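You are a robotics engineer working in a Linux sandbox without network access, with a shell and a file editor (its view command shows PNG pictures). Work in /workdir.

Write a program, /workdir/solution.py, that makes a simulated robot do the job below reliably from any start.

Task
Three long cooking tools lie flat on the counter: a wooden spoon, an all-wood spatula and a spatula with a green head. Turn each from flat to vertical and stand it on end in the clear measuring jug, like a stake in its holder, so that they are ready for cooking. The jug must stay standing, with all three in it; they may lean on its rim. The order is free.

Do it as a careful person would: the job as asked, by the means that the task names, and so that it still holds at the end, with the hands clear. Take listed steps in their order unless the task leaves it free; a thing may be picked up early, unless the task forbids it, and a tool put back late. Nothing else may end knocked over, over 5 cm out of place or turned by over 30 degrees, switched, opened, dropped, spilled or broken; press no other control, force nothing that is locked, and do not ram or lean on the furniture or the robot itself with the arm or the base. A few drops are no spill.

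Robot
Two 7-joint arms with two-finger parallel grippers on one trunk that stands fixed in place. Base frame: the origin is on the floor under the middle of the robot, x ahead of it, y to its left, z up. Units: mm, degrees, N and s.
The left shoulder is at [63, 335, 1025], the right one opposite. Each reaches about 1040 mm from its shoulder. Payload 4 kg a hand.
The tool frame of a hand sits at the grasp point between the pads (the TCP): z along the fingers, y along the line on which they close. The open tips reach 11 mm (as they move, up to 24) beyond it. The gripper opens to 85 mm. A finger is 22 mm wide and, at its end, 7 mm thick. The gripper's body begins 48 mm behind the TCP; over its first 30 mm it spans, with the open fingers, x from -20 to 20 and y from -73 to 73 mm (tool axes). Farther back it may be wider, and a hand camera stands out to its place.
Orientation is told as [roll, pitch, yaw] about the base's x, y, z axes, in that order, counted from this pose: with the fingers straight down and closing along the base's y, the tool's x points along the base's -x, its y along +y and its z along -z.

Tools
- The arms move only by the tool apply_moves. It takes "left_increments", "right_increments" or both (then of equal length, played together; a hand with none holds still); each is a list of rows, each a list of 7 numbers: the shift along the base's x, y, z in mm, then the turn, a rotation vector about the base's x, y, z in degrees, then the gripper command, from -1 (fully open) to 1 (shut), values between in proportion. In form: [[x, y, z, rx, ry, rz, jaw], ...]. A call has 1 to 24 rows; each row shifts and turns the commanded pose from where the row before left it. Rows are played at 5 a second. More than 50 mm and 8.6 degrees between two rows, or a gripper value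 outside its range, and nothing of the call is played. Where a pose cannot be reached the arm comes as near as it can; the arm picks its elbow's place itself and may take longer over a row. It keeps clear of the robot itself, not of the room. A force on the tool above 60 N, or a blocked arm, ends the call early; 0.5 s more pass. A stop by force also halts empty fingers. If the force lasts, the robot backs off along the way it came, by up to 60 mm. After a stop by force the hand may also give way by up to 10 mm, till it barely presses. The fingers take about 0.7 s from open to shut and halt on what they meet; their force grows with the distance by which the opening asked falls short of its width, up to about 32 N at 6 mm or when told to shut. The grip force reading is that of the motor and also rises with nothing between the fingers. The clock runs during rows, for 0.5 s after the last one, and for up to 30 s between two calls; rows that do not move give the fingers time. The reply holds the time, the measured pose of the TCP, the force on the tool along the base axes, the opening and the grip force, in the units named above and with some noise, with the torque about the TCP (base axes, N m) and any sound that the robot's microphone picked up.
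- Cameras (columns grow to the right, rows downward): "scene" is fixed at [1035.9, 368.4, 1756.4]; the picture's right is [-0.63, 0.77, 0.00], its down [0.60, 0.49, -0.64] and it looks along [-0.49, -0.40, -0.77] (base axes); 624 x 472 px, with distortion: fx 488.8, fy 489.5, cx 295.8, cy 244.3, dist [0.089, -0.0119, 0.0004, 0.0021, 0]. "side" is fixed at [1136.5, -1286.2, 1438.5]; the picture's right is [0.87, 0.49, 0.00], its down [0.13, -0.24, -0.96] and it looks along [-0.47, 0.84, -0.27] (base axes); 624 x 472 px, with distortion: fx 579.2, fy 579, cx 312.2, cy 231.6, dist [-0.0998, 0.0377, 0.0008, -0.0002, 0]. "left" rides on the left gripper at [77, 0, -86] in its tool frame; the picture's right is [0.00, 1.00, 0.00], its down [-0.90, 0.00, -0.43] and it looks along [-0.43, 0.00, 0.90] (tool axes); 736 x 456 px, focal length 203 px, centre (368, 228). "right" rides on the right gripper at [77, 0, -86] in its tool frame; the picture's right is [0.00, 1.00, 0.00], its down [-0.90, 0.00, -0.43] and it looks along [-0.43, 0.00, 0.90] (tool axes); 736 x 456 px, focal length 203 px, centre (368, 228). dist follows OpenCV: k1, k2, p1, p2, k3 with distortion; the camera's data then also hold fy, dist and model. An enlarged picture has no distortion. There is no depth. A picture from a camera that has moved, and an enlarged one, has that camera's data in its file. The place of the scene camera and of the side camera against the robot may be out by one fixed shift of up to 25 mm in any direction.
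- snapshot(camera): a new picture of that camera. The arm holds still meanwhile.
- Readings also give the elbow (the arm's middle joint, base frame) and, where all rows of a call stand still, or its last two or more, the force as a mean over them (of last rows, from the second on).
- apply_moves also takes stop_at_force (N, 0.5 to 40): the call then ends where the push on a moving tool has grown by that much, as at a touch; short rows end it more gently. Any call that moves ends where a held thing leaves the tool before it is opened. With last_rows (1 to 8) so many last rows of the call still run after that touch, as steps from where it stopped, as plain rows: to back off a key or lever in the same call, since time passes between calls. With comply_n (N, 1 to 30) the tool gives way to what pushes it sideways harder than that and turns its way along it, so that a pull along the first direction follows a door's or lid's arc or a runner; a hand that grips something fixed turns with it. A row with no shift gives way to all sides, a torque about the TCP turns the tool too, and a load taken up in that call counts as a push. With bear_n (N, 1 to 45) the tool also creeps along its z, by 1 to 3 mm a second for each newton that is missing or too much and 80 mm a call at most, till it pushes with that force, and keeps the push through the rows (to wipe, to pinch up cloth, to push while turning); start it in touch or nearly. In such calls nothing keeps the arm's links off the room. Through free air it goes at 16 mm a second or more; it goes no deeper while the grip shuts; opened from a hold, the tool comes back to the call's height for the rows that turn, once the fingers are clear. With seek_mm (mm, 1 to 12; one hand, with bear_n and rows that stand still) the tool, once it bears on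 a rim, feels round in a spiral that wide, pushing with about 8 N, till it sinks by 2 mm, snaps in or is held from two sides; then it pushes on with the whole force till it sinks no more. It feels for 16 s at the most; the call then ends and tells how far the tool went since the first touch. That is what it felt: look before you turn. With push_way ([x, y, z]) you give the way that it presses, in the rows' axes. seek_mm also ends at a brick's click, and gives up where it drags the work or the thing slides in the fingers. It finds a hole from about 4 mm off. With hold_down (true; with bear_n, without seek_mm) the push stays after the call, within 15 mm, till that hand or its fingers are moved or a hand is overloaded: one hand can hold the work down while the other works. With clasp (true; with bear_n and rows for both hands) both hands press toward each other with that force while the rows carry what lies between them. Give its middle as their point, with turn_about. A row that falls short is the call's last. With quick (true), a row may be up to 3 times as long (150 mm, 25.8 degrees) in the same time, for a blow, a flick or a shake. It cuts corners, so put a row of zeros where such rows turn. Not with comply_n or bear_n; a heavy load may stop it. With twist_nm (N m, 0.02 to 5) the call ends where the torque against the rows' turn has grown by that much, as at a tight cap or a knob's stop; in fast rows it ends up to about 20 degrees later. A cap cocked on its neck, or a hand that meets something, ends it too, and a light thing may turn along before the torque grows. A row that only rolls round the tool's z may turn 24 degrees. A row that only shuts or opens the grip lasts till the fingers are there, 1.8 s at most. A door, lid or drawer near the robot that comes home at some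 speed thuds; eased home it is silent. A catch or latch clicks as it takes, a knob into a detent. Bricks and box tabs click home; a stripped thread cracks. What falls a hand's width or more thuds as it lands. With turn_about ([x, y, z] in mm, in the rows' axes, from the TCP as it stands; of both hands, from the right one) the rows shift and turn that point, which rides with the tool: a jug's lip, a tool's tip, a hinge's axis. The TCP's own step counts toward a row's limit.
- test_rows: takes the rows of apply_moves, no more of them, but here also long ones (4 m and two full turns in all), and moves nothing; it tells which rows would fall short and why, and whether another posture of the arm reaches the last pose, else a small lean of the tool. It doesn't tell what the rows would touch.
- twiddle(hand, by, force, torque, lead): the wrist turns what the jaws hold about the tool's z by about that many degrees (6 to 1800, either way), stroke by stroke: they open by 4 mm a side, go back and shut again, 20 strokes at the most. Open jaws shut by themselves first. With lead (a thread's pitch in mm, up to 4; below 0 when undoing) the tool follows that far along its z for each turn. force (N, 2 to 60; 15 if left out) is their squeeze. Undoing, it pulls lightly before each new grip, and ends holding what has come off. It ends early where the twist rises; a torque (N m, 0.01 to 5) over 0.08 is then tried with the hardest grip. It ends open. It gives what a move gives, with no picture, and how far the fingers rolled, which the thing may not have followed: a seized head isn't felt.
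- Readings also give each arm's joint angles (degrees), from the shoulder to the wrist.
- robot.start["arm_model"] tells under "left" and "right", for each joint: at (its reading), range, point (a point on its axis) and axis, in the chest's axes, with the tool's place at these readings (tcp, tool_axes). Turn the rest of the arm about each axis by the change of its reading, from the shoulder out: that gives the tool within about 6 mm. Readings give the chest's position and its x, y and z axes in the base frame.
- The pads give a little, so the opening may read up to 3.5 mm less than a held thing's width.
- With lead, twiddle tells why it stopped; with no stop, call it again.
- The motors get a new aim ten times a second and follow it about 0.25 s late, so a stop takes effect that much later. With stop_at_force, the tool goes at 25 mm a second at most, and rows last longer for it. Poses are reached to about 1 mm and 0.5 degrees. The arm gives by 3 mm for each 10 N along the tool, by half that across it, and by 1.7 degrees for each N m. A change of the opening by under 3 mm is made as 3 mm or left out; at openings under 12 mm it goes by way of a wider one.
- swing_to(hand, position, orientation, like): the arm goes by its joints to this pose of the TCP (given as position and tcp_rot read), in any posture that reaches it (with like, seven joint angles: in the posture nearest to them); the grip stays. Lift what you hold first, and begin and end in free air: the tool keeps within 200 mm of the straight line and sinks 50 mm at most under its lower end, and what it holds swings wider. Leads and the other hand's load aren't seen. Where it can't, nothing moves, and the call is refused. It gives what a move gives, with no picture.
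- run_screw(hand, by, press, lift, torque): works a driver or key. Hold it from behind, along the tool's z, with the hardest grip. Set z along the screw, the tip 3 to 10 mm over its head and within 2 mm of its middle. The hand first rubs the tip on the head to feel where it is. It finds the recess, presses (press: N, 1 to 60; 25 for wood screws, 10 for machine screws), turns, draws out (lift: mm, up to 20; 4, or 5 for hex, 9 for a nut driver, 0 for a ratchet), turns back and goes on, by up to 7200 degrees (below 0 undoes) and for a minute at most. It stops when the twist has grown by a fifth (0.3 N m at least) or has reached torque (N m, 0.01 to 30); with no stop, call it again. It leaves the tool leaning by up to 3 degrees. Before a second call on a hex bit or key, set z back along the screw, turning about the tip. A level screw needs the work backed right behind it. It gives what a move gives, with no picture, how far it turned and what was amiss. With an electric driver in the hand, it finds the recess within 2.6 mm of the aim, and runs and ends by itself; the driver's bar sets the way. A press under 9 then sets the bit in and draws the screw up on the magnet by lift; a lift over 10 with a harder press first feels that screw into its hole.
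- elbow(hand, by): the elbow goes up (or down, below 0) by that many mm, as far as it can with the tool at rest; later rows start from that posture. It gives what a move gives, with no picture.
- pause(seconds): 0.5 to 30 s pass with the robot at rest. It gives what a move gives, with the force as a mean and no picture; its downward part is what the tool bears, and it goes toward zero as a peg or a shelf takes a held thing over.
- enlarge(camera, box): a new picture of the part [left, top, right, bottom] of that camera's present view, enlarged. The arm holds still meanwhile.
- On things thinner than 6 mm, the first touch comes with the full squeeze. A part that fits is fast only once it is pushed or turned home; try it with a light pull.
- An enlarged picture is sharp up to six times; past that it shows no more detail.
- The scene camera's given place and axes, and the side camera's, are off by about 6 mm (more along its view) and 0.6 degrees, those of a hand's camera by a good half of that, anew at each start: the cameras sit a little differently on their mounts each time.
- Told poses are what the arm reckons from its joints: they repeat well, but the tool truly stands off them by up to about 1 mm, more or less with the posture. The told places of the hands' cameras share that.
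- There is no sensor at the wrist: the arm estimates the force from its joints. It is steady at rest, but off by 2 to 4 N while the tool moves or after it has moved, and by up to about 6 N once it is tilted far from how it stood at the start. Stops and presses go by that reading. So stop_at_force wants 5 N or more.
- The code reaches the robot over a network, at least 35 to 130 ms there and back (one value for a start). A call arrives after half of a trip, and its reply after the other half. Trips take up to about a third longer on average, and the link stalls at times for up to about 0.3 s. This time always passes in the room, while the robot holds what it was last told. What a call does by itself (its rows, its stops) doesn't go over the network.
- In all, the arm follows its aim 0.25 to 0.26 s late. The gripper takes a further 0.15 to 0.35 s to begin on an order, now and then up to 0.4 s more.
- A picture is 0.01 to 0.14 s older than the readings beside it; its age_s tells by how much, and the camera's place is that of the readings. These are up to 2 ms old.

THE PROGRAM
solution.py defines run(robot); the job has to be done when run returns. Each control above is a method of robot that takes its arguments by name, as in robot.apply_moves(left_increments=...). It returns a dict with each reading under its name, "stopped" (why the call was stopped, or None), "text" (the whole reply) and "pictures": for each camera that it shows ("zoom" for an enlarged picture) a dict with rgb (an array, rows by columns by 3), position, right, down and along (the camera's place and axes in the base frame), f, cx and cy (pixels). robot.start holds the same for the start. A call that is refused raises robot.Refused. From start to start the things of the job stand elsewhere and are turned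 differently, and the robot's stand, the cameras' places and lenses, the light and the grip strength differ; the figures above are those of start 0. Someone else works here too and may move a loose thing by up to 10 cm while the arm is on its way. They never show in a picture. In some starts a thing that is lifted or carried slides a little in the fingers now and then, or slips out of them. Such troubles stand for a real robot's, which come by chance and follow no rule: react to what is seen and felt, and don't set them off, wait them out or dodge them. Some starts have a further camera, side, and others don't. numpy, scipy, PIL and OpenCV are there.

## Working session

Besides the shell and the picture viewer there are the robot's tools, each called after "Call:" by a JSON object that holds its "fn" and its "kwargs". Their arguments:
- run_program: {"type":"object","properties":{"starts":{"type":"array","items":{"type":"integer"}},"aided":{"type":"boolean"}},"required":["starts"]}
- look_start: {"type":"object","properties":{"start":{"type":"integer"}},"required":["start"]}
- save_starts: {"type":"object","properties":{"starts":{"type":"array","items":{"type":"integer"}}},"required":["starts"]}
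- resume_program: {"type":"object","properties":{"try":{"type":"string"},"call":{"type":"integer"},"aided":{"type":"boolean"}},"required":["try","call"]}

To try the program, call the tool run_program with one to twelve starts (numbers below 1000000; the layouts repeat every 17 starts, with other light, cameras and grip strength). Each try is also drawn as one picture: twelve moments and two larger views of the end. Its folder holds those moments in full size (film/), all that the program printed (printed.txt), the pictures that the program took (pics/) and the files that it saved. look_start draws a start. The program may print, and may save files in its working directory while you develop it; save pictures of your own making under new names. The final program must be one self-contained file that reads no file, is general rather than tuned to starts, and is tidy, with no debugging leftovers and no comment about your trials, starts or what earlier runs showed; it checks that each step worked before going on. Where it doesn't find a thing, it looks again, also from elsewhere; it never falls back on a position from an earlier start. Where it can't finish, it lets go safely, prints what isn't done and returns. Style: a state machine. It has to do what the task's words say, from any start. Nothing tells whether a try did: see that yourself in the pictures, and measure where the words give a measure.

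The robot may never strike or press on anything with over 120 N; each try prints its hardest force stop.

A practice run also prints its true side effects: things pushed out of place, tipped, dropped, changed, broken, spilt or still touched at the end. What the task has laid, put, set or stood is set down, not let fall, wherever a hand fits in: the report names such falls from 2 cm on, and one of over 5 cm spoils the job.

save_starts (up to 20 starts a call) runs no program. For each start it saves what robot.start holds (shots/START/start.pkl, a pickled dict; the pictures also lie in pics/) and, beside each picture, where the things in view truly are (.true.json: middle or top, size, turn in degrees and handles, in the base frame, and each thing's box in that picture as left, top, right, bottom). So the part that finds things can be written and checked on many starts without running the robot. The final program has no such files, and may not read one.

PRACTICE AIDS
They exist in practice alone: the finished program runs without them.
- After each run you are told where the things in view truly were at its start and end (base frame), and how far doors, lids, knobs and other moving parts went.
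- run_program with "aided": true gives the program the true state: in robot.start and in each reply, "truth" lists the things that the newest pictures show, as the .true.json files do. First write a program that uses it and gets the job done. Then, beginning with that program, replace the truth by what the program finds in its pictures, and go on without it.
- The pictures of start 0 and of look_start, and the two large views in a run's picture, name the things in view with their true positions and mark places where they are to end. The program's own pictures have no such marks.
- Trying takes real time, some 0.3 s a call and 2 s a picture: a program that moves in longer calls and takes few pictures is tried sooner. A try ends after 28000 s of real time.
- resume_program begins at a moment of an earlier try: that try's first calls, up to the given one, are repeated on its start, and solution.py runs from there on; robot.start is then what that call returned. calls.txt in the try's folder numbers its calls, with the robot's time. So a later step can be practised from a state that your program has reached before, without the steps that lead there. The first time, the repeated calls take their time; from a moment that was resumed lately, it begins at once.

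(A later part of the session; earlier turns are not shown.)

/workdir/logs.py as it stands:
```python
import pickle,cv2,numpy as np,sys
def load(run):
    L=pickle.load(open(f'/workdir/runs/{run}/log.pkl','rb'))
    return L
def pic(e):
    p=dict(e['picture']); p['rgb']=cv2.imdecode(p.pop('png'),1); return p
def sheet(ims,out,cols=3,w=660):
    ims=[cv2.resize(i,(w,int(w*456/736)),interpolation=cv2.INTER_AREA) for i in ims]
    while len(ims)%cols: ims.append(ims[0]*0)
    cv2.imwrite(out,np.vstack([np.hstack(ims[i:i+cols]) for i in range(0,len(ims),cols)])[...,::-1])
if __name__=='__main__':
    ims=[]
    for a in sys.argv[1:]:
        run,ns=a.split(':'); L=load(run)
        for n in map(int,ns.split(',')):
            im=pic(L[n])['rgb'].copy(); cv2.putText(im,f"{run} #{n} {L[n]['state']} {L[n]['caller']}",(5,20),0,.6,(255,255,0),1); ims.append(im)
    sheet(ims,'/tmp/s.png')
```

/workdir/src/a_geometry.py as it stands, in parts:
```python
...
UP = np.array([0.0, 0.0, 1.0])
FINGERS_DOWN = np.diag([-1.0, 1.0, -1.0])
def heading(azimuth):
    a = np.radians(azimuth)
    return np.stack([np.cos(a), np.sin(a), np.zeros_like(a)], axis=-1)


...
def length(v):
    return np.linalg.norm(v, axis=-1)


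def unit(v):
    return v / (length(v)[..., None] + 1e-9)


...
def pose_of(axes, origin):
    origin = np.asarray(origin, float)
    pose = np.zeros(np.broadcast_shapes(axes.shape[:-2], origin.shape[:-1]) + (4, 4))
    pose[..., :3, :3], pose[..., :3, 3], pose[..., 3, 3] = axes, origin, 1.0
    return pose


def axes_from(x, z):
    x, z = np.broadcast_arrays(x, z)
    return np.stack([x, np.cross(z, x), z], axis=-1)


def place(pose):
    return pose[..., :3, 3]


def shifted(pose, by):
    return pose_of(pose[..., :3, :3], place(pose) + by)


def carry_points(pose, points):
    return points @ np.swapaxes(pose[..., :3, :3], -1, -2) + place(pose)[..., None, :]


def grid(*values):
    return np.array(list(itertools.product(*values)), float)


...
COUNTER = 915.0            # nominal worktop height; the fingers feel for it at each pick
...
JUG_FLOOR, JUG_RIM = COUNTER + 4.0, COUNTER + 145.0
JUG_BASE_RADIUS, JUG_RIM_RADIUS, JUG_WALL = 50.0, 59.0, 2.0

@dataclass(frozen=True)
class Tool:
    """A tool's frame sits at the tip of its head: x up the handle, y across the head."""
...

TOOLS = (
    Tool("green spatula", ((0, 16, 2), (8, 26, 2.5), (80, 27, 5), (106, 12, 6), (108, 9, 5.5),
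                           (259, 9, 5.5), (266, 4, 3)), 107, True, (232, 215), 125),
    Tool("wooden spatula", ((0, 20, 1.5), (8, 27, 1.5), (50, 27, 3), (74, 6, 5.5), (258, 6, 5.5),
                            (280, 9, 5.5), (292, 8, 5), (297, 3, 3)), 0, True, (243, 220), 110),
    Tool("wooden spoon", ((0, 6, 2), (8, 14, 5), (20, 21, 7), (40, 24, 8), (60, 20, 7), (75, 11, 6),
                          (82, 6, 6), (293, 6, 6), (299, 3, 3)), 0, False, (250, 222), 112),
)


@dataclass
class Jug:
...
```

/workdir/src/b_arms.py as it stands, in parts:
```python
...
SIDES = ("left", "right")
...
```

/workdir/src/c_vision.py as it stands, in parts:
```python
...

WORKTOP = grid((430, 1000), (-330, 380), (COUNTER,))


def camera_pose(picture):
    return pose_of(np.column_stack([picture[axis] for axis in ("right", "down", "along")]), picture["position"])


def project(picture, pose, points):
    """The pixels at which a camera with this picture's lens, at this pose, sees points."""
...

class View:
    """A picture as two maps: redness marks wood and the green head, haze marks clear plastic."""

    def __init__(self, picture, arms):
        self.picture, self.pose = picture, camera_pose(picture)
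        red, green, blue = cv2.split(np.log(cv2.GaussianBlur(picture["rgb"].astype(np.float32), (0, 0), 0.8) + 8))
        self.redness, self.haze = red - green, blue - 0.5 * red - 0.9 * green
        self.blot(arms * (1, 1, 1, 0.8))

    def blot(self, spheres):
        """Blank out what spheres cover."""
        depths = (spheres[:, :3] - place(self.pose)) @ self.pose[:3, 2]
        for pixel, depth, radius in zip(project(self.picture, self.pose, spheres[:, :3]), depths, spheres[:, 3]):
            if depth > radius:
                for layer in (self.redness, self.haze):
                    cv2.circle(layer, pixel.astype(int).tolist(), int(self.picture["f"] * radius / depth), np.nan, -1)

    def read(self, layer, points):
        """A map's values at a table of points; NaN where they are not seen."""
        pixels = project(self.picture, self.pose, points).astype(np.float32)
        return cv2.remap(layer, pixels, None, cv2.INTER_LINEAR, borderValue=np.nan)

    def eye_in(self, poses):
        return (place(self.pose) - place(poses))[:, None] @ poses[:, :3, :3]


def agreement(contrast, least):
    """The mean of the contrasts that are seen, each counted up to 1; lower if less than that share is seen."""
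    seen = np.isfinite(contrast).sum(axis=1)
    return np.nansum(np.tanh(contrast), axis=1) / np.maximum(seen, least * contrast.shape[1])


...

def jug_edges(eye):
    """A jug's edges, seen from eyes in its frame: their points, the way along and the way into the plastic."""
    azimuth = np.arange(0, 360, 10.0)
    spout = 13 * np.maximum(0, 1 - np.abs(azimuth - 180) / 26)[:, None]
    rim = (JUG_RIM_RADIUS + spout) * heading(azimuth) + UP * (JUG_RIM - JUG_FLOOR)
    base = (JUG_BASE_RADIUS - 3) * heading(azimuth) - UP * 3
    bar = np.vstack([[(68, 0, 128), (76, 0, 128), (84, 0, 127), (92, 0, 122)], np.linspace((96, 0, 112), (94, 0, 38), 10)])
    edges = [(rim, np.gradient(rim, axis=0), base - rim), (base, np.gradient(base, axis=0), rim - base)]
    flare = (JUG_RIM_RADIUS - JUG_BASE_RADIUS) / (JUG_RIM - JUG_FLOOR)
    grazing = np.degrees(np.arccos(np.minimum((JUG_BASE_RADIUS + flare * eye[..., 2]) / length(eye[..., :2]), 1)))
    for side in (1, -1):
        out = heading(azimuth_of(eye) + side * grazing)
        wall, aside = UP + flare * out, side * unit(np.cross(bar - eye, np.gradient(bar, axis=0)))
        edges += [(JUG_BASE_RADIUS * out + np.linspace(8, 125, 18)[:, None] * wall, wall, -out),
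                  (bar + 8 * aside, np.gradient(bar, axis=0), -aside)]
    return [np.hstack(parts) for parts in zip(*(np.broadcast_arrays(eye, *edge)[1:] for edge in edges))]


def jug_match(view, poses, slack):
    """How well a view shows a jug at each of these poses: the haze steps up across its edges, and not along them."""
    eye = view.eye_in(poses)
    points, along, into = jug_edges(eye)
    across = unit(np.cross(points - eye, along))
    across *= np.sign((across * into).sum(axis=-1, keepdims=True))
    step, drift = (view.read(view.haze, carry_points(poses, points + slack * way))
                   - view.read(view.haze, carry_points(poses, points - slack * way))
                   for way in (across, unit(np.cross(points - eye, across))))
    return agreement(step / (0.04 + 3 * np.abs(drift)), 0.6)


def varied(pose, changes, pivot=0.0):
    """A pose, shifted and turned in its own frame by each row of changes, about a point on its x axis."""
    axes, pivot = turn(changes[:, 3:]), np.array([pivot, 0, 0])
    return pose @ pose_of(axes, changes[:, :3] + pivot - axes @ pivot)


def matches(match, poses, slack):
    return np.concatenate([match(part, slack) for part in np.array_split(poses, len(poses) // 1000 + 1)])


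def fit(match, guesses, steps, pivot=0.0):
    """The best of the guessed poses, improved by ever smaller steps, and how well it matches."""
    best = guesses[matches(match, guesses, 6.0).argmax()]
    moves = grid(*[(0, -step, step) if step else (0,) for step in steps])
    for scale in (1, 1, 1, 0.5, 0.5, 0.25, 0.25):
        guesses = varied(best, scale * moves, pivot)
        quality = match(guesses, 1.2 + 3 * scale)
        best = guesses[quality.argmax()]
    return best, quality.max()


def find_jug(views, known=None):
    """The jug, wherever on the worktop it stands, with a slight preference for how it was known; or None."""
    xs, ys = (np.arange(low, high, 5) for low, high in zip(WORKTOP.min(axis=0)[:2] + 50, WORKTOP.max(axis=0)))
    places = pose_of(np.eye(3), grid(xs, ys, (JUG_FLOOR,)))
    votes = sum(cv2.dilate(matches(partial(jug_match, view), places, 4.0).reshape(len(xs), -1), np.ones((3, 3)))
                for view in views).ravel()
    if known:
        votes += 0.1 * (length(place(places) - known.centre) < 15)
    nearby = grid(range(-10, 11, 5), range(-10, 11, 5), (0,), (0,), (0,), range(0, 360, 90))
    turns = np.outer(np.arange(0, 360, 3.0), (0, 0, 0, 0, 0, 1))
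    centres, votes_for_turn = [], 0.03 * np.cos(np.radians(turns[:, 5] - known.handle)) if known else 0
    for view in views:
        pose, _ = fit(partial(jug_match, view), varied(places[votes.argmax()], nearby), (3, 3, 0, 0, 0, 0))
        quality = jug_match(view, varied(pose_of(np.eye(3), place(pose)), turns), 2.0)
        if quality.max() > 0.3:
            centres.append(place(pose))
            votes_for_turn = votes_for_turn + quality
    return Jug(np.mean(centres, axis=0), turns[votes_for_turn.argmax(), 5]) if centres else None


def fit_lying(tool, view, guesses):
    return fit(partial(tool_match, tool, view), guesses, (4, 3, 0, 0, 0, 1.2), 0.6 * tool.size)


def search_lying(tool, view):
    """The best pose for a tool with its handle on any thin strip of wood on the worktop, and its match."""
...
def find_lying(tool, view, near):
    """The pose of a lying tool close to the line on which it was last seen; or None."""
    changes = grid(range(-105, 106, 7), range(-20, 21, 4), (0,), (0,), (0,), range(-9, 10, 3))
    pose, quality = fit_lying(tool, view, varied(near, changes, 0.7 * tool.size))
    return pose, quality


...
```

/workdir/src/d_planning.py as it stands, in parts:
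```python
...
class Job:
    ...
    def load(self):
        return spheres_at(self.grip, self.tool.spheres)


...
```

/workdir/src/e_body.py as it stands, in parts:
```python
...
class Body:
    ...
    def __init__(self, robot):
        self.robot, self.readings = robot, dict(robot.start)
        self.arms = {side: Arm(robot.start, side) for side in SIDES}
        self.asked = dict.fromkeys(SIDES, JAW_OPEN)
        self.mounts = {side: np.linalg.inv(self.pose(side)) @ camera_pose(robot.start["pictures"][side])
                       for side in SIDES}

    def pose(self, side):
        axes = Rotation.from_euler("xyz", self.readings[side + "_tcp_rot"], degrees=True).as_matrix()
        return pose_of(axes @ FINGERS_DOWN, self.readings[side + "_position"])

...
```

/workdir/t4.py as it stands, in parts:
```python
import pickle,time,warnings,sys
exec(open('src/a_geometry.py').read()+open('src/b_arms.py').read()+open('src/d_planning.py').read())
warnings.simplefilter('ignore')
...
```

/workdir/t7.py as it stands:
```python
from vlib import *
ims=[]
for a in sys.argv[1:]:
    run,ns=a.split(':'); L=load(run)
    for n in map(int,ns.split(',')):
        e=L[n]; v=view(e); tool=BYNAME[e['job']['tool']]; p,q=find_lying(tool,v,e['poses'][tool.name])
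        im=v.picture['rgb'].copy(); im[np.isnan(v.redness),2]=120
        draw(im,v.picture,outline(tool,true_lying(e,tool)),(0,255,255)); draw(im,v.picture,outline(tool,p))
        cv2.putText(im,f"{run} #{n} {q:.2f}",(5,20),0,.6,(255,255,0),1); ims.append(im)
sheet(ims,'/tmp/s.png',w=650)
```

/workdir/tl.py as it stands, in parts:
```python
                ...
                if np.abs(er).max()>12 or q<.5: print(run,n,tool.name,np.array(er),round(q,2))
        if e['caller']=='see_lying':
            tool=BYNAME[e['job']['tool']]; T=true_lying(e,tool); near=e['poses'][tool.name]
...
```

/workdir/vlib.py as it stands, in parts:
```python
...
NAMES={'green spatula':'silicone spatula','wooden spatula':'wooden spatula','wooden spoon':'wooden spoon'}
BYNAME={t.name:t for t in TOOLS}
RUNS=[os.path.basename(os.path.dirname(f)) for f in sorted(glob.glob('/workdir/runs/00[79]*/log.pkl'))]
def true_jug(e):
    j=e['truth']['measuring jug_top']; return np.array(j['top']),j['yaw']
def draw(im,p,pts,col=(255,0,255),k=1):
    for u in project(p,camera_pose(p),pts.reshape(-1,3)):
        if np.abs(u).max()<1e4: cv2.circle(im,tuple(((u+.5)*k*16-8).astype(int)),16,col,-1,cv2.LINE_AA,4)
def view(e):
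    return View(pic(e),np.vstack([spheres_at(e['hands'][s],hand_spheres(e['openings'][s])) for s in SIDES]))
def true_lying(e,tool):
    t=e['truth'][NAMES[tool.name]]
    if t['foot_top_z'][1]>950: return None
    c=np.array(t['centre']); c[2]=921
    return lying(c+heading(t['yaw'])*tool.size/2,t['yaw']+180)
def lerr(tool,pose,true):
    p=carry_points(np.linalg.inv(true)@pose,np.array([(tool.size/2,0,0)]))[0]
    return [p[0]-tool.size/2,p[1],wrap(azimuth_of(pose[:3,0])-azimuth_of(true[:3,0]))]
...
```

```bash
cd /workdir; cat > tc.py <<'E'
from vlib import *
def hand_of(st,side):
    axes = Rotation.from_euler("xyz", st[side + "_tcp_rot"], degrees=True).as_matrix()
    return pose_of(axes @ FINGERS_DOWN, st[side + "_position"])
def calib(p,hand,X=14,zs=(-40,12),show=None):
    ys=np.arange(-100,100.1,.5); z=np.arange(*zs,1.)
    pts=carry_points(hand,grid((X,),ys,z)).reshape(len(ys),-1,3)
    f=np.log(cv2.GaussianBlur(p['rgb'].astype(np.float32),(0,0),.8)+8)
    o=cv2.remap(f,project(p,camera_pose(p),pts).astype(np.float32),None,cv2.INTER_LINEAR)
    if show is not None: show.append(np.clip((np.exp(o)-8)*1.6,0,255).astype(np.uint8).transpose(1,0,2)[::-1].repeat(2,0))
    g=np.tanh((o[2:]-o[:-2])/.15)
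    sh=np.arange(-60,61); sc=np.array([-(np.roll(g,-k,0)*g[::-1]).mean() for k in sh])
    k=sc.argmax(); return sh[k]/4,sc[k]/sc[np.abs(sh-sh[k])>8].max()
ims=[];R=[]
for run in RUNS:
    n=int(run.split('start')[1]); st=pickle.load(open(f'shots/{n}/start.pkl','rb')); L=load(run)
    for side in SIDES:
        c,r=calib(st['pictures'][side],hand_of(st,side),show=ims)
        E=[]
        for e in L:
            if e['caller']=='see_lying' and e['camera']==side:
                tool=BYNAME[e['job']['tool']]; T=true_lying(e,tool); near=e['poses'][tool.name]
                if np.abs(lerr(tool,near,T)).max()>3: continue
                p,q=find_lying(tool,view(e),near); s=np.array([(tool.size-60,0,0)]); E.append(((carry_points(p,s)-carry_points(T,s))[0]@e['hands'][side][:3,1]))
        if E: R.append((c,np.median(E)))
        print(n,side,c,round(r,1),np.round(np.median(E),1) if E else '',end=' | ')
    print()
R=np.array(R); print(R.std(0),(R[:,0]-R[:,1]).std(),(R[:,0]-R[:,1]).mean())
cv2.imwrite('/tmp/s.png',np.vstack([np.hstack(ims[i:i+4]) for i in range(0,40,4)])[...,::-1])
E
python tc.py
```

```text
0 left -2.5 3.9 -2.5 | 0 right -1.0 4.4 -1.2 | 
1 left -1.25 5.6  | 1 right -4.5 3.5 -3.9 | 
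12 left -1.75 4.8 -1.1 | 12 right 0.5 2.8  | 
15 left -4.5 3.6  | 15 right 2.0 3.1 2.0 | 
2 left 0.0 4.7 0.3 | 2 right 3.5 3.5 3.3 | 
6 left 0.75 2.4 1.1 | 6 right -2.25 5.3 -2.2 | 
7 left 2.5 3.3 2.7 | 7 right -2.5 4.0 -2.7 | 
9 left -2.25 4.9 -2.2 | 9 right 1.75 3.3 2.2 | 
18 left 2.5 2.1  | 18 right -0.25 4.3 0.1 | 
19 left 0.0 7.5 2.3 | 19 right -2.0 4.0 -1.9 | 
20 left -1.25 4.9 -1.4 | 20 right -5.25 4.4 -5.1 | 
21 left 2.0 6.4 3.3 | 21 right 2.75 5.5 3.4 | 
22 left -1.25 5.4 -1.6 | 22 right -0.25 3.2 0.4 | 
25 left -1.75 4.8 -2.1 | 25 right -5.0 3.4 -4.3 | 
26 left -1.25 6.8 -0.6 | 26 right -7.25 4.4 -8.1 | 
28 left 0.75 3.0 1.7 | 28 right 2.0 4.4 2.2 | 
30 left -1.25 5.1 -1.3 | 30 right 1.5 5.3 1.8 | 
31 left 2.0 9.1 -0.0 | 31 right 0.0 3.9 0.0 | 
32 left -2.0 3.4 -1.2 | 32 right -1.25 4.7 -1.7 | 
33 left 2.75 4.9 4.3 | 33 right -4.0 3.9 -4.3 | 
[2.5 2.7] 0.7018521128002017 -0.22192274279140145
```

```bash
cd /workdir; python - <<'E'
s=open('src/c_vision.py').read()
s=s.replace('''class View:
''','''def log_colours(picture):
    return np.log(cv2.GaussianBlur(picture["rgb"].astype(np.float32), (0, 0), 0.8) + 8)


def lens_offset(picture, hand):
    """How far a hand's lens truly sits to the right of its told place, by the symmetry of the fingers."""
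    ys = np.arange(-100, 100.1, 0.5)
    faces = carry_points(hand, grid((14,), ys, range(-40, 12))).reshape(len(ys), -1, 3)
    pixels = project(picture, camera_pose(picture), faces).astype(np.float32)
    colours = cv2.remap(log_colours(picture), pixels, None, cv2.INTER_LINEAR)
    edges = np.tanh((colours[2:] - colours[:-2]) / 0.15)
    return min(range(-60, 61), key=lambda shift: (np.roll(edges, shift, axis=0) * edges[::-1]).sum()) / 4


class View:
''')
s=s.replace('''    def __init__(self, picture, arms):
        self.picture, self.pose = picture, camera_pose(picture)
        red, green, blue = cv2.split(np.log(cv2.GaussianBlur(picture["rgb"].astype(np.float32), (0, 0), 0.8) + 8))
''','''    def __init__(self, picture, offset, arms):
        self.picture, self.pose = picture, shifted(camera_pose(picture), offset * np.array(picture["right"]))
        colours = log_colours(picture)
        colours[max(0, int(picture["cy"] + PALM * picture["f"])):] = np.nan
        red, green, blue = cv2.split(colours)
''')
s=s.replace('''WORKTOP = grid((430, 1000), (-330, 380), (COUNTER,))
''','''WORKTOP = grid((430, 1000), (-330, 380), (COUNTER,))
PALM = 0.53                # focal lengths under the middle of a hand's picture, where its own palm begins
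''')
a=s.index('def agreement'); b=s.index('def jug_edges')
s=s[:a]+'''def evidence(contrast):
    """What tables of contrasts say for an outline: clear ones count for it, faint ones against, unseen ones not."""
    return np.nansum(np.tanh(contrast) - BASE, axis=1) / contrast.shape[1]


BASE = 0.25


def tool_match(tool, view, poses, slack):
    """How well a view shows a tool's outline at each of these poses, give or take slack."""
    s = np.linspace(4, tool.size - 4, 40)
    section = np.column_stack([0 * s, *tool.section(s)])
    across = unit(np.cross(view.eye_in(poses), (1, 0, 0)))
    half = length(section * across)[..., None]
    edge, axis = section ** 2 * across / half, np.outer(s, (1, 0, 0))
    ends = np.vstack([np.linspace(end - (0, width, 0), end + (0, width, 0), 7)
                      for end, width in zip(tool.ends, tool.section(tool.ends[:, 0])[0])])
    inward = np.outer(np.repeat((1, -1), 7), (slack, 0, 0)) + 0 * across
    within, beyond = (np.hstack([axis + side, axis - side, ends + end]) for side, end in
                      ((edge * np.maximum(1 - slack / half, 0), inward), (edge + slack * across, -inward)))
    contrast = view.read(view.redness, carry_points(poses, within)) - view.read(view.redness, carry_points(poses, beyond))
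    return evidence(contrast / np.where(within[0, :, 0] < tool.green_to, -0.2, 0.12))


'''+s[b:]
s=s.replace("return agreement(step / (0.04 + 3 * np.abs(drift)), 0.6)","return np.nansum(np.tanh(step / (0.04 + 3 * np.abs(drift))), axis=1) / np.maximum(np.isfinite(step + drift).sum(axis=1), 100)")
a=s.index('def fit('); b=s.index('def find_jug')
s=s[:a]+'''def fit(match, guesses, steps, pivot=0.0):
    """Improve ever fewer of the guessed poses by ever smaller steps; the best one and how well it matches."""
    moves = grid(*[(0, -step, step) if step else (0,) for step in steps])
    quality = matches(match, guesses, 6.0)
    for scale, effort in ((1, 4000), (1, 1000), (1, 300), (0.5, 100), (0.5, 0), (0.25, 0), (0.25, 0)):
        kept = guesses[np.argsort(-quality)[:effort // len(moves) + 1]]
        guesses = varied(kept[:, None], scale * moves, pivot).reshape(-1, 4, 4)
        quality = matches(match, guesses, 1.2 + 2 * scale)
    return guesses[quality.argmax()], quality.max()


'''+s[b:]
open('src/c_vision.py','w').write(s)
s=open('vlib.py').read()
s=s.replace('''def view(e):
    return View(pic(e),np''','''import logs
OFFS={}
def hand_of(st,side):
    return pose_of(Rotation.from_euler("xyz", st[side + "_tcp_rot"], degrees=True).as_matrix() @ FINGERS_DOWN, st[side + "_position"])
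def load(run):
    L=logs.load(run)
    if 'offsets' not in L[0]:
        st=pickle.load(open(f"/workdir/shots/{run.split('start')[1]}/start.pkl",'rb')); o={s:lens_offset(st['pictures'][s],hand_of(st,s)) for s in SIDES}
        for e in L: e['offsets']=o
    return L
def view(e):
    return View(pic(e),e['offsets'][e['camera']],np''')
s=s.replace("def draw(im,p,pts,col=(255,0,255),k=1):\n    for u in project(p,camera_pose(p),","def draw(im,v,pts,col=(255,0,255),k=1):\n    for u in project(v.picture,v.pose,")
open('vlib.py','w').write(s)
E
sed -i 's/draw(im,v.picture/draw(im,v/g' t7.py
cat > tl.py <<'E'
from vlib import *
import time
R={t:[] for t in TOOLS}; H={t:[] for t in TOOLS}; t0=time.time(); k=0
for run in RUNS[int(sys.argv[1])::2]:
    L=load(run); seen=set()
    for n,e in enumerate(L):
        key=str((e['camera'],e['hands'].get(e['camera'],np.eye(4))[:3,3]//15,[e['truth'][k]['centre'][0]//8 for k in NAMES.values()]))
        if key in seen: continue
        seen.add(key)
        if e['caller']=='survey' and e['camera']!='scene' and n<len(L)-4:
            v=view(e)
            for tool in TOOLS:
                T=true_lying(e,tool)
                if T is None: continue
                p,q=search_lying(tool,v); er=lerr(tool,p,T); R[tool].append((*er,q)); k+=1
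                if np.abs(er).max()>12 or q<.25: print(run,n,tool.name,np.array(er),round(q,2))
        if e['caller']=='see_lying':
            tool=BYNAME[e['job']['tool']]; T=true_lying(e,tool); near=e['poses'][tool.name]
            p,q=find_lying(tool,view(e),near); er=lerr(tool,p,T)
            if np.abs(er).max()>10 or q<.12: print('  hover',run,n,tool.name,np.array(er),round(q,2),'moved',np.array(lerr(tool,near,T)))
            else: H[tool].append((*er,q))
np.set_printoptions(precision=2)
for t in TOOLS:
    for X in R,H:
        a=np.array(X[t]); a=a[np.abs(a[:,:3]).max(1)<15]; print(t.name,len(a),a.mean(0),a.std(0),a[:,3].min().round(2))
print((time.time()-t0)/k)
E
python tl.py 0 > /tmp/a.txt & python tl.py 1 > /tmp/b.txt; wait; cat /tmp/a.txt /tmp/b.txt
```

```text
007_start2 1 wooden spoon [-0.9 -0.6 -0.6] 0.23
007_start2 33 wooden spoon [-1.9 -1.3 -0.4] 0.22
009_start22 1 wooden spoon [ 2.1 -0.9 -1.2] 0.23
  hover 009_start22 14 wooden spatula [-11.    0.8  -0.3] 0.38 moved [ 0. -0.  0.]
009_start30 1 wooden spatula [-15.5   0.1  -0.3] 0.35
009_start30 1 wooden spoon [ 19.2 116.    2.1] 0.26
  hover 009_start30 30 green spatula [11.  -0.9  0. ] 0.54 moved [ 0. -0.  0.]
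  hover 009_start30 31 green spatula [11.  -0.9  0.3] 0.38 moved [ 0. -0.  0.]
  hover 009_start32 4 green spatula [-151.6  -36.5   -0.6] 0.04 moved [-43.6 -39.3   0. ]
green spatula 27 [ 0.72  0.24 -0.1   0.4 ] [3.94 3.08 0.31 0.05] 0.32
green spatula 29 [2.56 0.01 0.   0.39] [3.16 0.95 0.39 0.09] 0.19
wooden spatula 26 [ 0.72 -0.07 -0.06  0.39] [3.39 3.02 0.42 0.04] 0.3
wooden spatula 19 [ 1.97 -0.45 -0.27  0.35] [2.4  1.24 0.34 0.08] 0.21
wooden spoon 30 [ 0.08  0.66 -0.02  0.36] [3.27 3.05 1.16 0.07] 0.22
wooden spoon 26 [ 1.09 -0.56 -0.4   0.3 ] [2.38 0.61 0.2  0.07] 0.19
0.2898993884815889
  hover 007_start1 9 green spatula [11.1  0.1 -0.4] 0.26 moved [59.8 10.  -1. ]
007_start9 0 wooden spatula [  48.4   99.2 -175.6] 0.39
  hover 007_start9 9 green spatula [-72.5 103.2 -14.4] -0.03 moved [22.4 81.6  0. ]
007_start9 12 wooden spatula [  48.4   99.2 -175.6] 0.39
007_start9 22 wooden spatula [  47.3   98.6 -175.6] 0.39
  hover 009_start25 47 wooden spoon [15.1  0.7  0.1] 0.33 moved [ 0.1  0.  -0.5]
009_start25 59 wooden spoon [-1.9  1.8 -1.3] 0.22
009_start25 60 wooden spoon [-2.  -1.  -0.1] 0.25
009_start28 1 wooden spoon [  6.2 110.4  -0.3] 0.26
green spatula 31 [-0.69 -2.36 -0.16  0.41] [4.19 3.18 0.6  0.03] 0.36
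green spatula 34 [ 1.11  0.06 -0.26  0.39] [5.33 1.28 0.35 0.09] 0.22
wooden spatula 31 [ 1.41 -0.66 -0.05  0.41] [2.85 3.13 0.39 0.04] 0.34
wooden spatula 28 [ 0.97  0.03 -0.03  0.35] [3.63 1.01 0.34 0.08] 0.22
wooden spoon 42 [-1.8  -1.18 -0.4   0.38] [2.81 3.9  0.78 0.08] 0.22
wooden spoon 30 [ 0.71  0.06 -0.1   0.32] [3.73 0.86 0.36 0.07] 0.19
0.2799770920364945
```

```bash
cd /workdir; cat > t8.py <<'E'
from vlib import *
ims=[]
for tool in TOOLS:
    A=[]
    xs=np.arange(-20,320,.2); ys=np.arange(-40,40,.2); pts=grid(xs,ys,(0,))
    for run in RUNS:
        L=load(run)
        for n in(0,1):
            e=L[n]; v=view(e); T=true_lying(e,tool); p,q=find_lying(tool,v,T)
            if abs(place(v.pose)[1]-place(T)[1])>170 or q<.3: continue
            o=v.read(v.redness,carry_points(p,pts).reshape(len(xs),-1,3)); A.append(o-np.nanmedian(o[:,:20]))
    m=np.nanmedian(A,axis=0); print(tool.name,len(A))
    prof=[]
    for s in list(range(-4,20,2))+list(range(20,120,5))+list(range(120,int(tool.size)-50,30))+list(range(int(tool.size)-50,int(tool.size)+6,4)):
        r=m[int((s+20)/.2)]; ref=-.55 if s<tool.green_to else np.median(m[700:1100,195:205]); prof.append(f"{s}:{((r/ref)>.5).sum()*.1:.1f}/{tool.section(s)[0]:.0f}")
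    print(' '.join(prof))
    im=np.dstack([np.clip(128+400*m.T,0,255).astype(np.uint8)]*3).copy()
    for s in np.arange(0,tool.size+.1,2):
        for k in(1,-1): cv2.circle(im,(int((s+20)*5),int((40+k*tool.section(s)[0])*5)),1,(255,0,255),-1)
    ims.append(im)
cv2.imwrite('/tmp/s.png',np.vstack(ims))
E
python t8.py 2>&1 | grep -v Warn
```

```text
green spatula 21
-4:0.0/16 -2:0.0/16 0:0.0/16 2:14.4/18 4:20.1/21 6:23.7/24 8:24.9/26 10:25.4/26 12:25.6/26 14:25.6/26 16:25.6/26 18:25.6/26 20:25.5/26 25:25.7/26 30:25.9/26 35:25.7/26 40:25.8/26 45:25.7/27 50:25.6/27 55:25.6/27 60:25.5/27 65:25.5/27 70:25.5/27 75:25.1/27 80:23.6/27 85:21.6/24 90:19.4/21 95:16.8/18 100:14.4/15 105:0.0/13 110:8.3/9 115:8.5/9 120:8.6/9 150:8.6/9 180:8.8/9 210:9.5/9 216:9.4/9 220:9.4/9 224:9.3/9 228:9.3/9 232:9.4/9 236:9.4/9 240:9.5/9 244:9.6/9 248:9.8/9 252:9.9/9 256:9.9/9 260:9.5/8 264:9.1/5 268:6.9/4
wooden spatula 19
-4:0.0/20 -2:0.0/20 0:15.4/20 2:23.0/22 4:25.9/24 6:27.5/25 8:28.5/27 10:29.0/27 12:29.1/27 14:28.9/27 16:28.7/27 18:28.8/27 20:29.1/27 25:28.7/27 30:29.0/27 35:28.9/27 40:28.6/27 45:28.1/27 50:26.4/27 55:23.1/23 60:18.5/18 65:13.7/14 70:9.1/10 75:6.5/6 80:5.9/6 85:5.9/6 90:5.9/6 95:6.1/6 100:6.0/6 105:5.9/6 110:6.0/6 115:6.0/6 120:6.0/6 150:6.3/6 180:6.5/6 210:6.6/6 240:6.9/6 247:6.9/6 251:6.9/6 255:7.0/6 259:7.1/6 263:8.0/7 267:8.7/7 271:9.5/8 275:9.9/8 279:10.3/9 283:10.3/9 287:10.1/8 291:9.7/8 295:7.8/5 299:0.0/3
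wooden spoon 13
-4:0.0/6 -2:0.0/6 0:6.5/6 2:10.1/8 4:12.7/10 6:14.7/12 8:16.1/14 10:17.3/15 12:18.9/16 14:19.7/18 16:20.6/19 18:21.4/20 20:22.2/21 25:23.3/22 30:24.3/22 35:24.7/23 40:25.1/24 45:25.2/23 50:24.6/22 55:23.5/21 60:22.8/20 65:20.8/17 70:19.1/14 75:16.1/11 80:11.8/7 85:8.0/6 90:6.2/6 95:6.0/6 100:6.0/6 105:6.2/6 110:6.1/6 115:6.0/6 120:5.9/6 150:6.2/6 180:6.2/6 210:6.5/6 240:6.7/6 249:6.8/6 253:6.9/6 257:6.8/6 261:6.8/6 265:6.7/6 269:6.8/6 273:6.7/6 277:6.6/6 281:6.7/6 285:6.5/6 289:6.5/6 293:6.3/6 297:4.6/4 301:0.0/3
```

View /tmp/s.png

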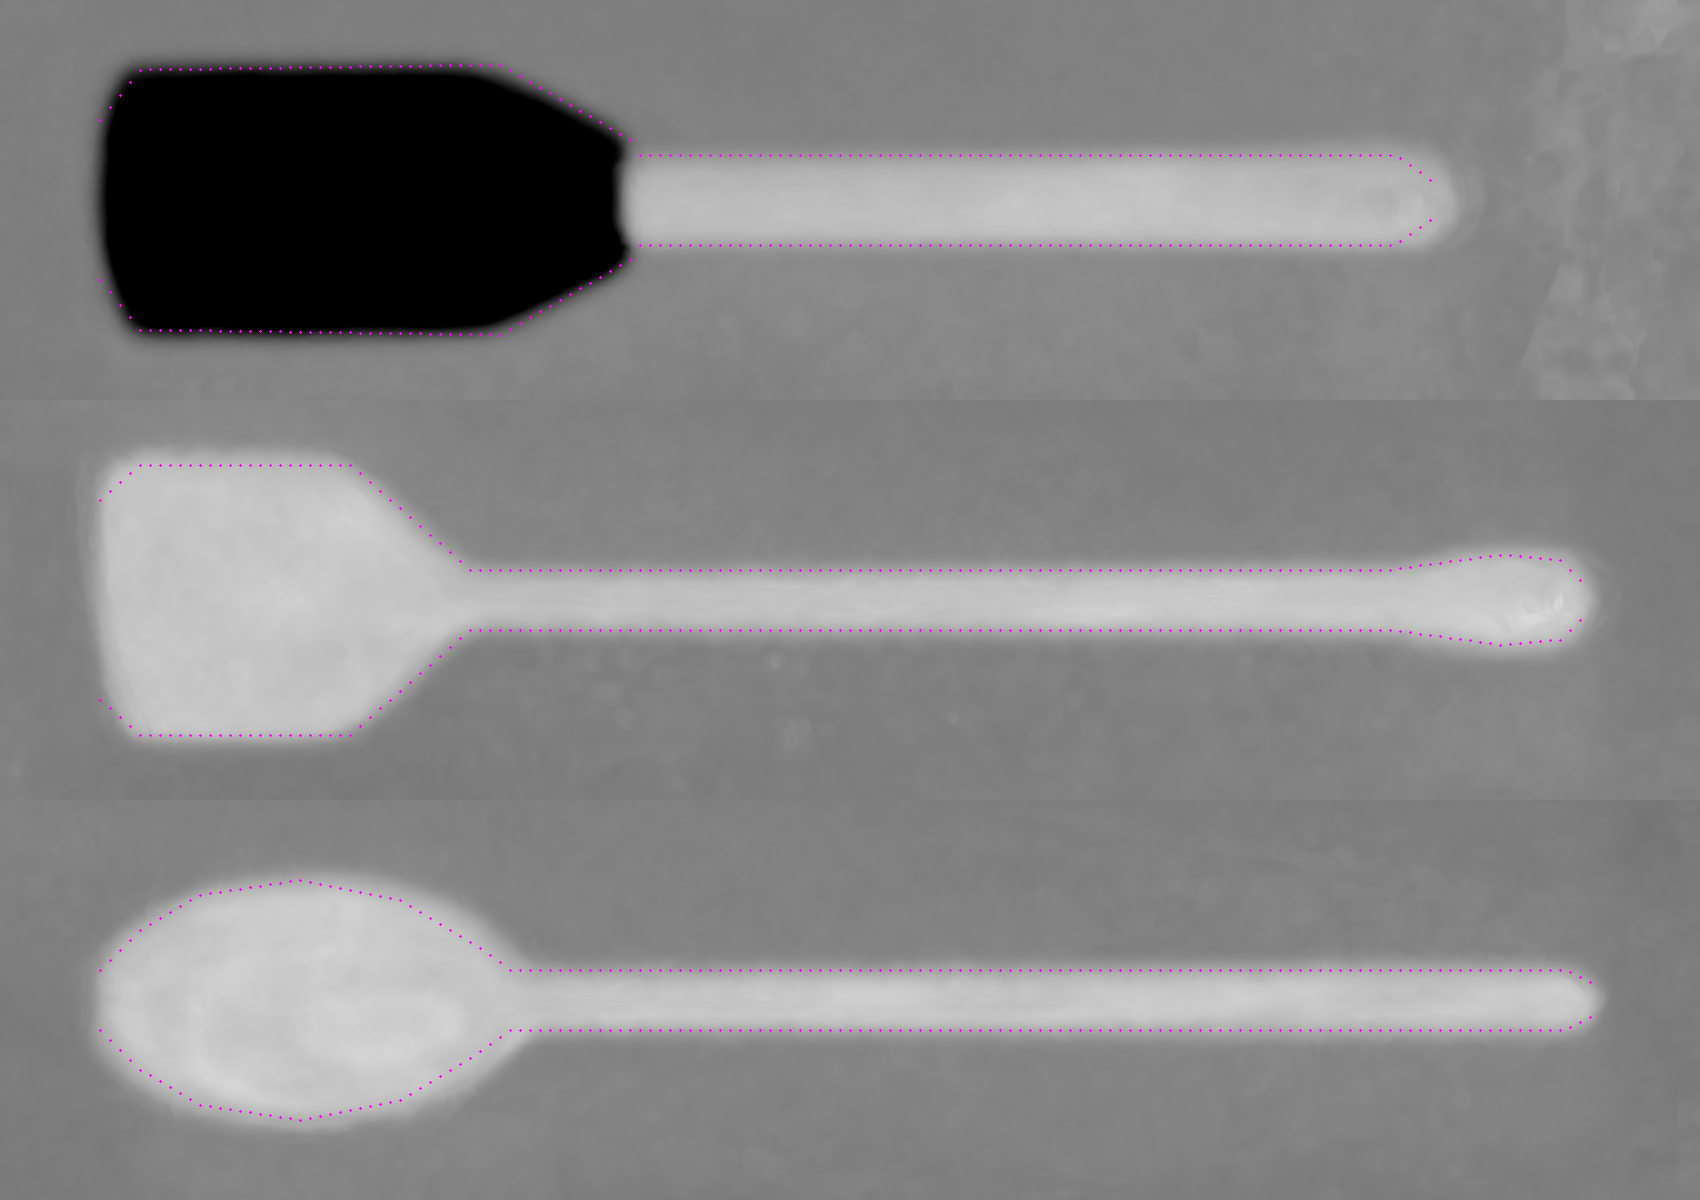

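```bash
cd /workdir; python - <<'E'
s=open('src/a_geometry.py').read()
a=s.index('TOOLS = ('); b=s.index('@dataclass\nclass Jug')
s=s[:a]+'''TOOLS = (
    Tool("green spatula", ((0, 13, 2), (4, 23, 2), (9, 25.5, 2.5), (74, 25.5, 5), (101, 13, 6), (103, 8.5, 5.5),
                           (250, 9.5, 5.5), (261, 9, 5), (267, 4, 3)), 102, True, (232, 215), 125),
    Tool("wooden spatula", ((0, 20, 1.5), (6, 28, 1.5), (46, 28, 3), (54, 24, 3.5), (72, 7, 5.5), (80, 5.8, 5.5),
                            (256, 6.7, 5.5), (281, 10, 5.5), (291, 9, 5), (297, 4, 3)), 0, True, (243, 220), 110),
    Tool("wooden spoon", ((0, 6, 2), (5, 13, 4), (12, 18.5, 6), (22, 22, 7), (42, 24.5, 8), (60, 22, 7),
                          (73, 16.5, 6.5), (86, 6, 6), (292, 6.5, 6), (299, 3, 3)), 0, False, (250, 222), 112),
)


'''+s[b:]
open('src/a_geometry.py','w').write(s)
E
cat > tm.py <<'E'
from vlib import *
rows=[]
for run in RUNS[int(sys.argv[1])::2]:
    L=load(run)
    for n in (0,1):
        e=L[n]; v=view(e); r=[]
        for obj in TOOLS[1:]:
            T=true_lying(e,obj)
            for tool in TOOLS[1:]:
                ch=grid(range(-40,41,7),range(-12,13,4),(0,),(0,),(0,),(-2,0,2,180))
                r.append(fit_lying(tool,v,varied(T,ch,150))[1])
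        p,q=search_lying(TOOLS[2],v); p1,q1=search_lying(TOOLS[1],v)
        print(run,n,' '.join(f'{x:.2f}' for x in r),'| search',f'{q1:.2f} {q:.2f}')
E
python tm.py 0 > /tmp/a.txt & python tm.py 1 > /tmp/b.txt; wait; echo "spat/spat spoon-tmpl/spat spat-tmpl/spoon spoon/spoon"; cat /tmp/a.txt /tmp/b.txt
```

```text
spat/spat spoon-tmpl/spat spat-tmpl/spoon spoon/spoon
007_start0 0 0.43 0.34 0.38 0.42 | search 0.43 0.42
007_start0 1 0.40 0.29 0.27 0.35 | search 0.40 0.35
007_start12 0 0.42 0.34 0.39 0.45 | search 0.42 0.45
007_start12 1 0.36 0.26 0.23 0.38 | search 0.36 0.38
007_start2 0 0.37 0.30 0.25 0.35 | search 0.37 0.35
007_start2 1 0.35 0.23 0.17 0.26 | search 0.35 0.26
007_start7 0 0.42 0.33 0.30 0.42 | search 0.42 0.42
007_start7 1 0.30 0.21 0.20 0.31 | search 0.30 0.32
009_start18 0 0.44 0.33 0.37 0.46 | search 0.44 0.45
009_start18 1 0.40 0.27 0.26 0.39 | search 0.40 0.39
009_start20 0 0.44 0.33 0.33 0.46 | search 0.43 0.46
009_start20 1 0.39 0.28 0.26 0.37 | search 0.39 0.37
009_start22 0 0.41 0.31 0.29 0.43 | search 0.41 0.43
009_start22 1 0.33 0.22 0.17 0.25 | search 0.33 0.25
009_start26 0 0.43 0.32 0.32 0.48 | search 0.42 0.48
009_start26 1 0.38 0.28 0.23 0.32 | search 0.38 0.32
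009_start30 0 0.46 0.36 0.33 0.44 | search 0.46 0.44
009_start30 1 0.36 0.26 0.22 0.24 | search 0.37 0.26
009_start32 0 0.45 0.37 0.37 0.39 | search 0.45 0.40
009_start32 1 0.37 0.25 0.26 0.34 | search 0.37 0.34
007_start1 0 0.47 0.38 0.38 0.50 | search 0.47 0.50
007_start1 1 0.41 0.28 0.29 0.42 | search 0.41 0.42
007_start15 0 0.45 0.37 0.38 0.41 | search 0.45 0.41
007_start15 1 0.36 0.24 0.29 0.37 | search 0.36 0.36
007_start6 0 0.41 0.31 0.36 0.44 | search 0.41 0.44
007_start6 1 0.44 0.30 0.24 0.40 | search 0.44 0.40
007_start9 0 0.36 0.26 0.36 0.42 | search 0.36 0.42
007_start9 1 0.38 0.25 0.24 0.38 | search 0.38 0.38
009_start19 0 0.42 0.36 0.33 0.47 | search 0.42 0.47
009_start19 1 0.41 0.27 0.24 0.39 | search 0.41 0.40
009_start21 0 0.42 0.33 0.32 0.47 | search 0.42 0.47
009_start21 1 0.39 0.29 0.25 0.37 | search 0.39 0.37
009_start25 0 0.41 0.33 0.32 0.43 | search 0.41 0.43
009_start25 1 0.41 0.29 0.23 0.33 | search 0.41 0.33
009_start28 0 0.39 0.29 0.29 0.33 | search 0.39 0.32
009_start28 1 0.37 0.26 0.18 0.24 | search 0.37 0.26
009_start31 0 0.45 0.36 0.33 0.42 | search 0.45 0.42
009_start31 1 0.41 0.29 0.22 0.33 | search 0.41 0.33
009_start33 0 0.46 0.39 0.40 0.53 | search 0.47 0.53
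009_start33 1 0.41 0.28 0.29 0.44 | search 0.41 0.43
```

```bash
cd /workdir; cat >> src/c_vision.py <<'E'


def fit_standing(tool, views, jug, near):
    """The best pose for a tool that stands on the floor of the jug, close to near if that is given, and its match."""
    feet = np.vstack([np.zeros(3), *(out * heading(np.arange(0, 360, 45)) for out in (16, 32))])
    tops = np.vstack([out * heading(np.arange(0, 360, 15)) for out in (30, 50)]) + UP * (JUG_RIM - JUG_FLOOR)
    along = unit(tops - feet[:, None])[:, :, None]
    axes = axes_from(along, unit(np.cross(along, heading(np.arange(0, 180, 45)))))
    guesses = pose_of(axes, jug.centre + feet[:, None, None]).reshape(-1, 4, 4)
    if near is not None:
        guesses = np.concatenate([guesses, near[None]])

    def match(poses, slack):
        foot, top = np.moveaxis(carry_points(poses, np.outer((0, 145), (1, 0, 0))) - jug.centre, 1, 0)
        astray = np.maximum(length(foot) - 38, 0) + np.maximum(length(top[:, :2]) - JUG_RIM_RADIUS, 0)
        if near is not None:
            astray += length(carry_points(poses, tool.ends) - carry_points(near, tool.ends)).mean(axis=1) / 12
        return np.mean([tool_match(tool, view, poses, slack + SLACK) for view in views], axis=0) - astray / 100

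    return fit(match, guesses, (0, 3, 3, 12, 1.5, 1.5), 0.4 * tool.size)
SLACK=1
E
cat >> vlib.py <<'E'
def serr(e,tool,pose):
    t=e['truth'][NAMES[tool.name]]; P=carry_points(np.linalg.inv(pose),np.array([t['centre'],t['handles'][0]]))
    return length(P[:,1:])
def is_standing(e,tool):
    t=e['truth'][NAMES[tool.name]]; return t['foot_top_z'][1]>1100 and t['foot_top_z'][0]<940
E
cat > tt.py <<'E'
from vlib import *
import time,vlib
R={}; t0=time.time(); k=0
for run in RUNS[int(sys.argv[1])::2]:
    L=load(run)
    for n,e in enumerate(L):
        if e['caller'] not in('release','survey') or e['camera']!='left' or not e['stood'] or (e['caller']=='survey' and n<len(L)-4): continue
        V=[view(e),view(L[n+1])]; c,y=true_jug(e); jug=Jug(c,y); out=[]
        for name in e['stood']:
            tool=BYNAME[name]; near=e['poses'][name]
            p,q=fit_standing(tool,V,jug,near); er=serr(e,tool,p); k+=1
            R.setdefault(e['caller'],[]).append((*er,*serr(e,tool,near),q))
            if er.max()>12 or q<.06: print(run,n,e['caller'],name,er,serr(e,tool,near),round(q,2),[tool_match(tool,v,p[None],2.5)[0].round(2) for v in V])
np.set_printoptions(precision=2)
for c,a in R.items(): a=np.array(a); print(c,len(a),a.mean(0),np.percentile(a,90,axis=0),a[:,-1].min())
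print((time.time()-t0)/k)
E
python tt.py 0 > /tmp/a.txt & python tt.py 1 > /tmp/b.txt; wait; cat /tmp/a.txt /tmp/b.txt | sed 's/np.float32//g;s/np.float64//g'
```

```text
007_start0 66 survey wooden spoon [ 90.1 113.6] [0. 0.] 0.25 [(0.36), (0.28)]
007_start2 49 release wooden spatula [ 79.9 101.9] [0. 0.] 0.37 [(0.45), (0.39)]
007_start7 64 release wooden spatula [80.4 99.8] [0. 0.] 0.36 [(0.44), (0.39)]
007_start7 66 survey wooden spatula [76.1 97.2] [0. 0.] 0.4 [(0.51), (0.41)]
009_start20 36 survey wooden spatula [ 91.4 120.6] [0. 0.] 0.24 [(0.41), (0.21)]
009_start26 43 survey green spatula [ 84.4 111.2] [0. 0.] 0.12 [(0.38), (-0.01)]
009_start30 23 release wooden spatula [ 81.1 100.6] [1. 0.] 0.37 [(0.56), (0.31)]
009_start30 41 survey wooden spoon [ 85.9 109.1] [0. 0.] 0.14 [(0.24), (0.18)]
release 49 [7.51 8.46 1.87 2.8  0.39] [5.53 5.42 4.4  7.46 0.48] 0.2022041931570683
survey 24 [20.45 26.15  0.    0.    0.28] [ 85.46 110.58   0.     0.     0.4 ] 0.09564234509400832
0.15699721035892017
007_start6 39 release green spatula [75.5 92.1] [0. 1.] 0.18 [(0.21), (0.26)]
007_start6 39 release wooden spatula [ 90.6 117.9] [0. 1.] 0.3 [(0.42), (0.31)]
007_start9 65 release wooden spoon [11.7 16.6] [10.8 23.9] 0.14 [(-0.14), (0.45)]
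009_start19 23 release green spatula [11.5 17.1] [ 8.2 11.9] 0.18 [(0.01), (0.35)]
009_start19 36 survey wooden spatula [ 9.  21.1] [0. 0.] 0.09 [(0.11), (0.1)]
009_start19 36 survey wooden spoon [31.  53.3] [0. 0.] 0.1 [(0.31), (-0.04)]
009_start21 34 release wooden spatula [ 80.7 100.7] [0. 0.] 0.31 [(0.27), (0.46)]
009_start25 71 release wooden spatula [ 67.9 101.9] [0. 0.] 0.28 [(0.28), (0.41)]
009_start25 73 survey wooden spoon [ 79.6 113.1] [0. 0.] 0.19 [(0.46), (0.06)]
009_start28 34 release wooden spatula [63.7 78.6] [0. 0.] 0.43 [(0.45), (0.49)]
009_start28 36 survey green spatula [25.2 35.9] [0. 0.] 0.06 [(0.06), (0.1)]
009_start28 36 survey wooden spoon [12.2 21.4] [0. 0.] 0.13 [(0.17), (0.11)]
009_start31 34 release green spatula [79.  99.6] [1.4 2. ] 0.09 [(0.19), (0.08)]
009_start31 34 release wooden spatula [ 83.1 106.5] [0. 0.] 0.36 [(0.46), (0.37)]
009_start31 36 survey wooden spatula [11.4 21.1] [0. 0.] 0.07 [(0.11), (0.06)]
009_start31 36 survey wooden spoon [36.1 55.5] [0. 0.] 0.09 [(0.12), (0.12)]
009_start33 47 survey green spatula [ 4.8 12.2] [0. 0.] 0.15 [(0.24), (0.08)]
release 51 [13.63 17.02  1.57  2.63  0.38] [67.94 92.11  4.61  6.16  0.48] 0.09286257081473503
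survey 21 [11.93 18.31  0.    0.    0.21] [31.   53.27  0.    0.    0.32] 0.05638268141437022
0.15478350718816122
```

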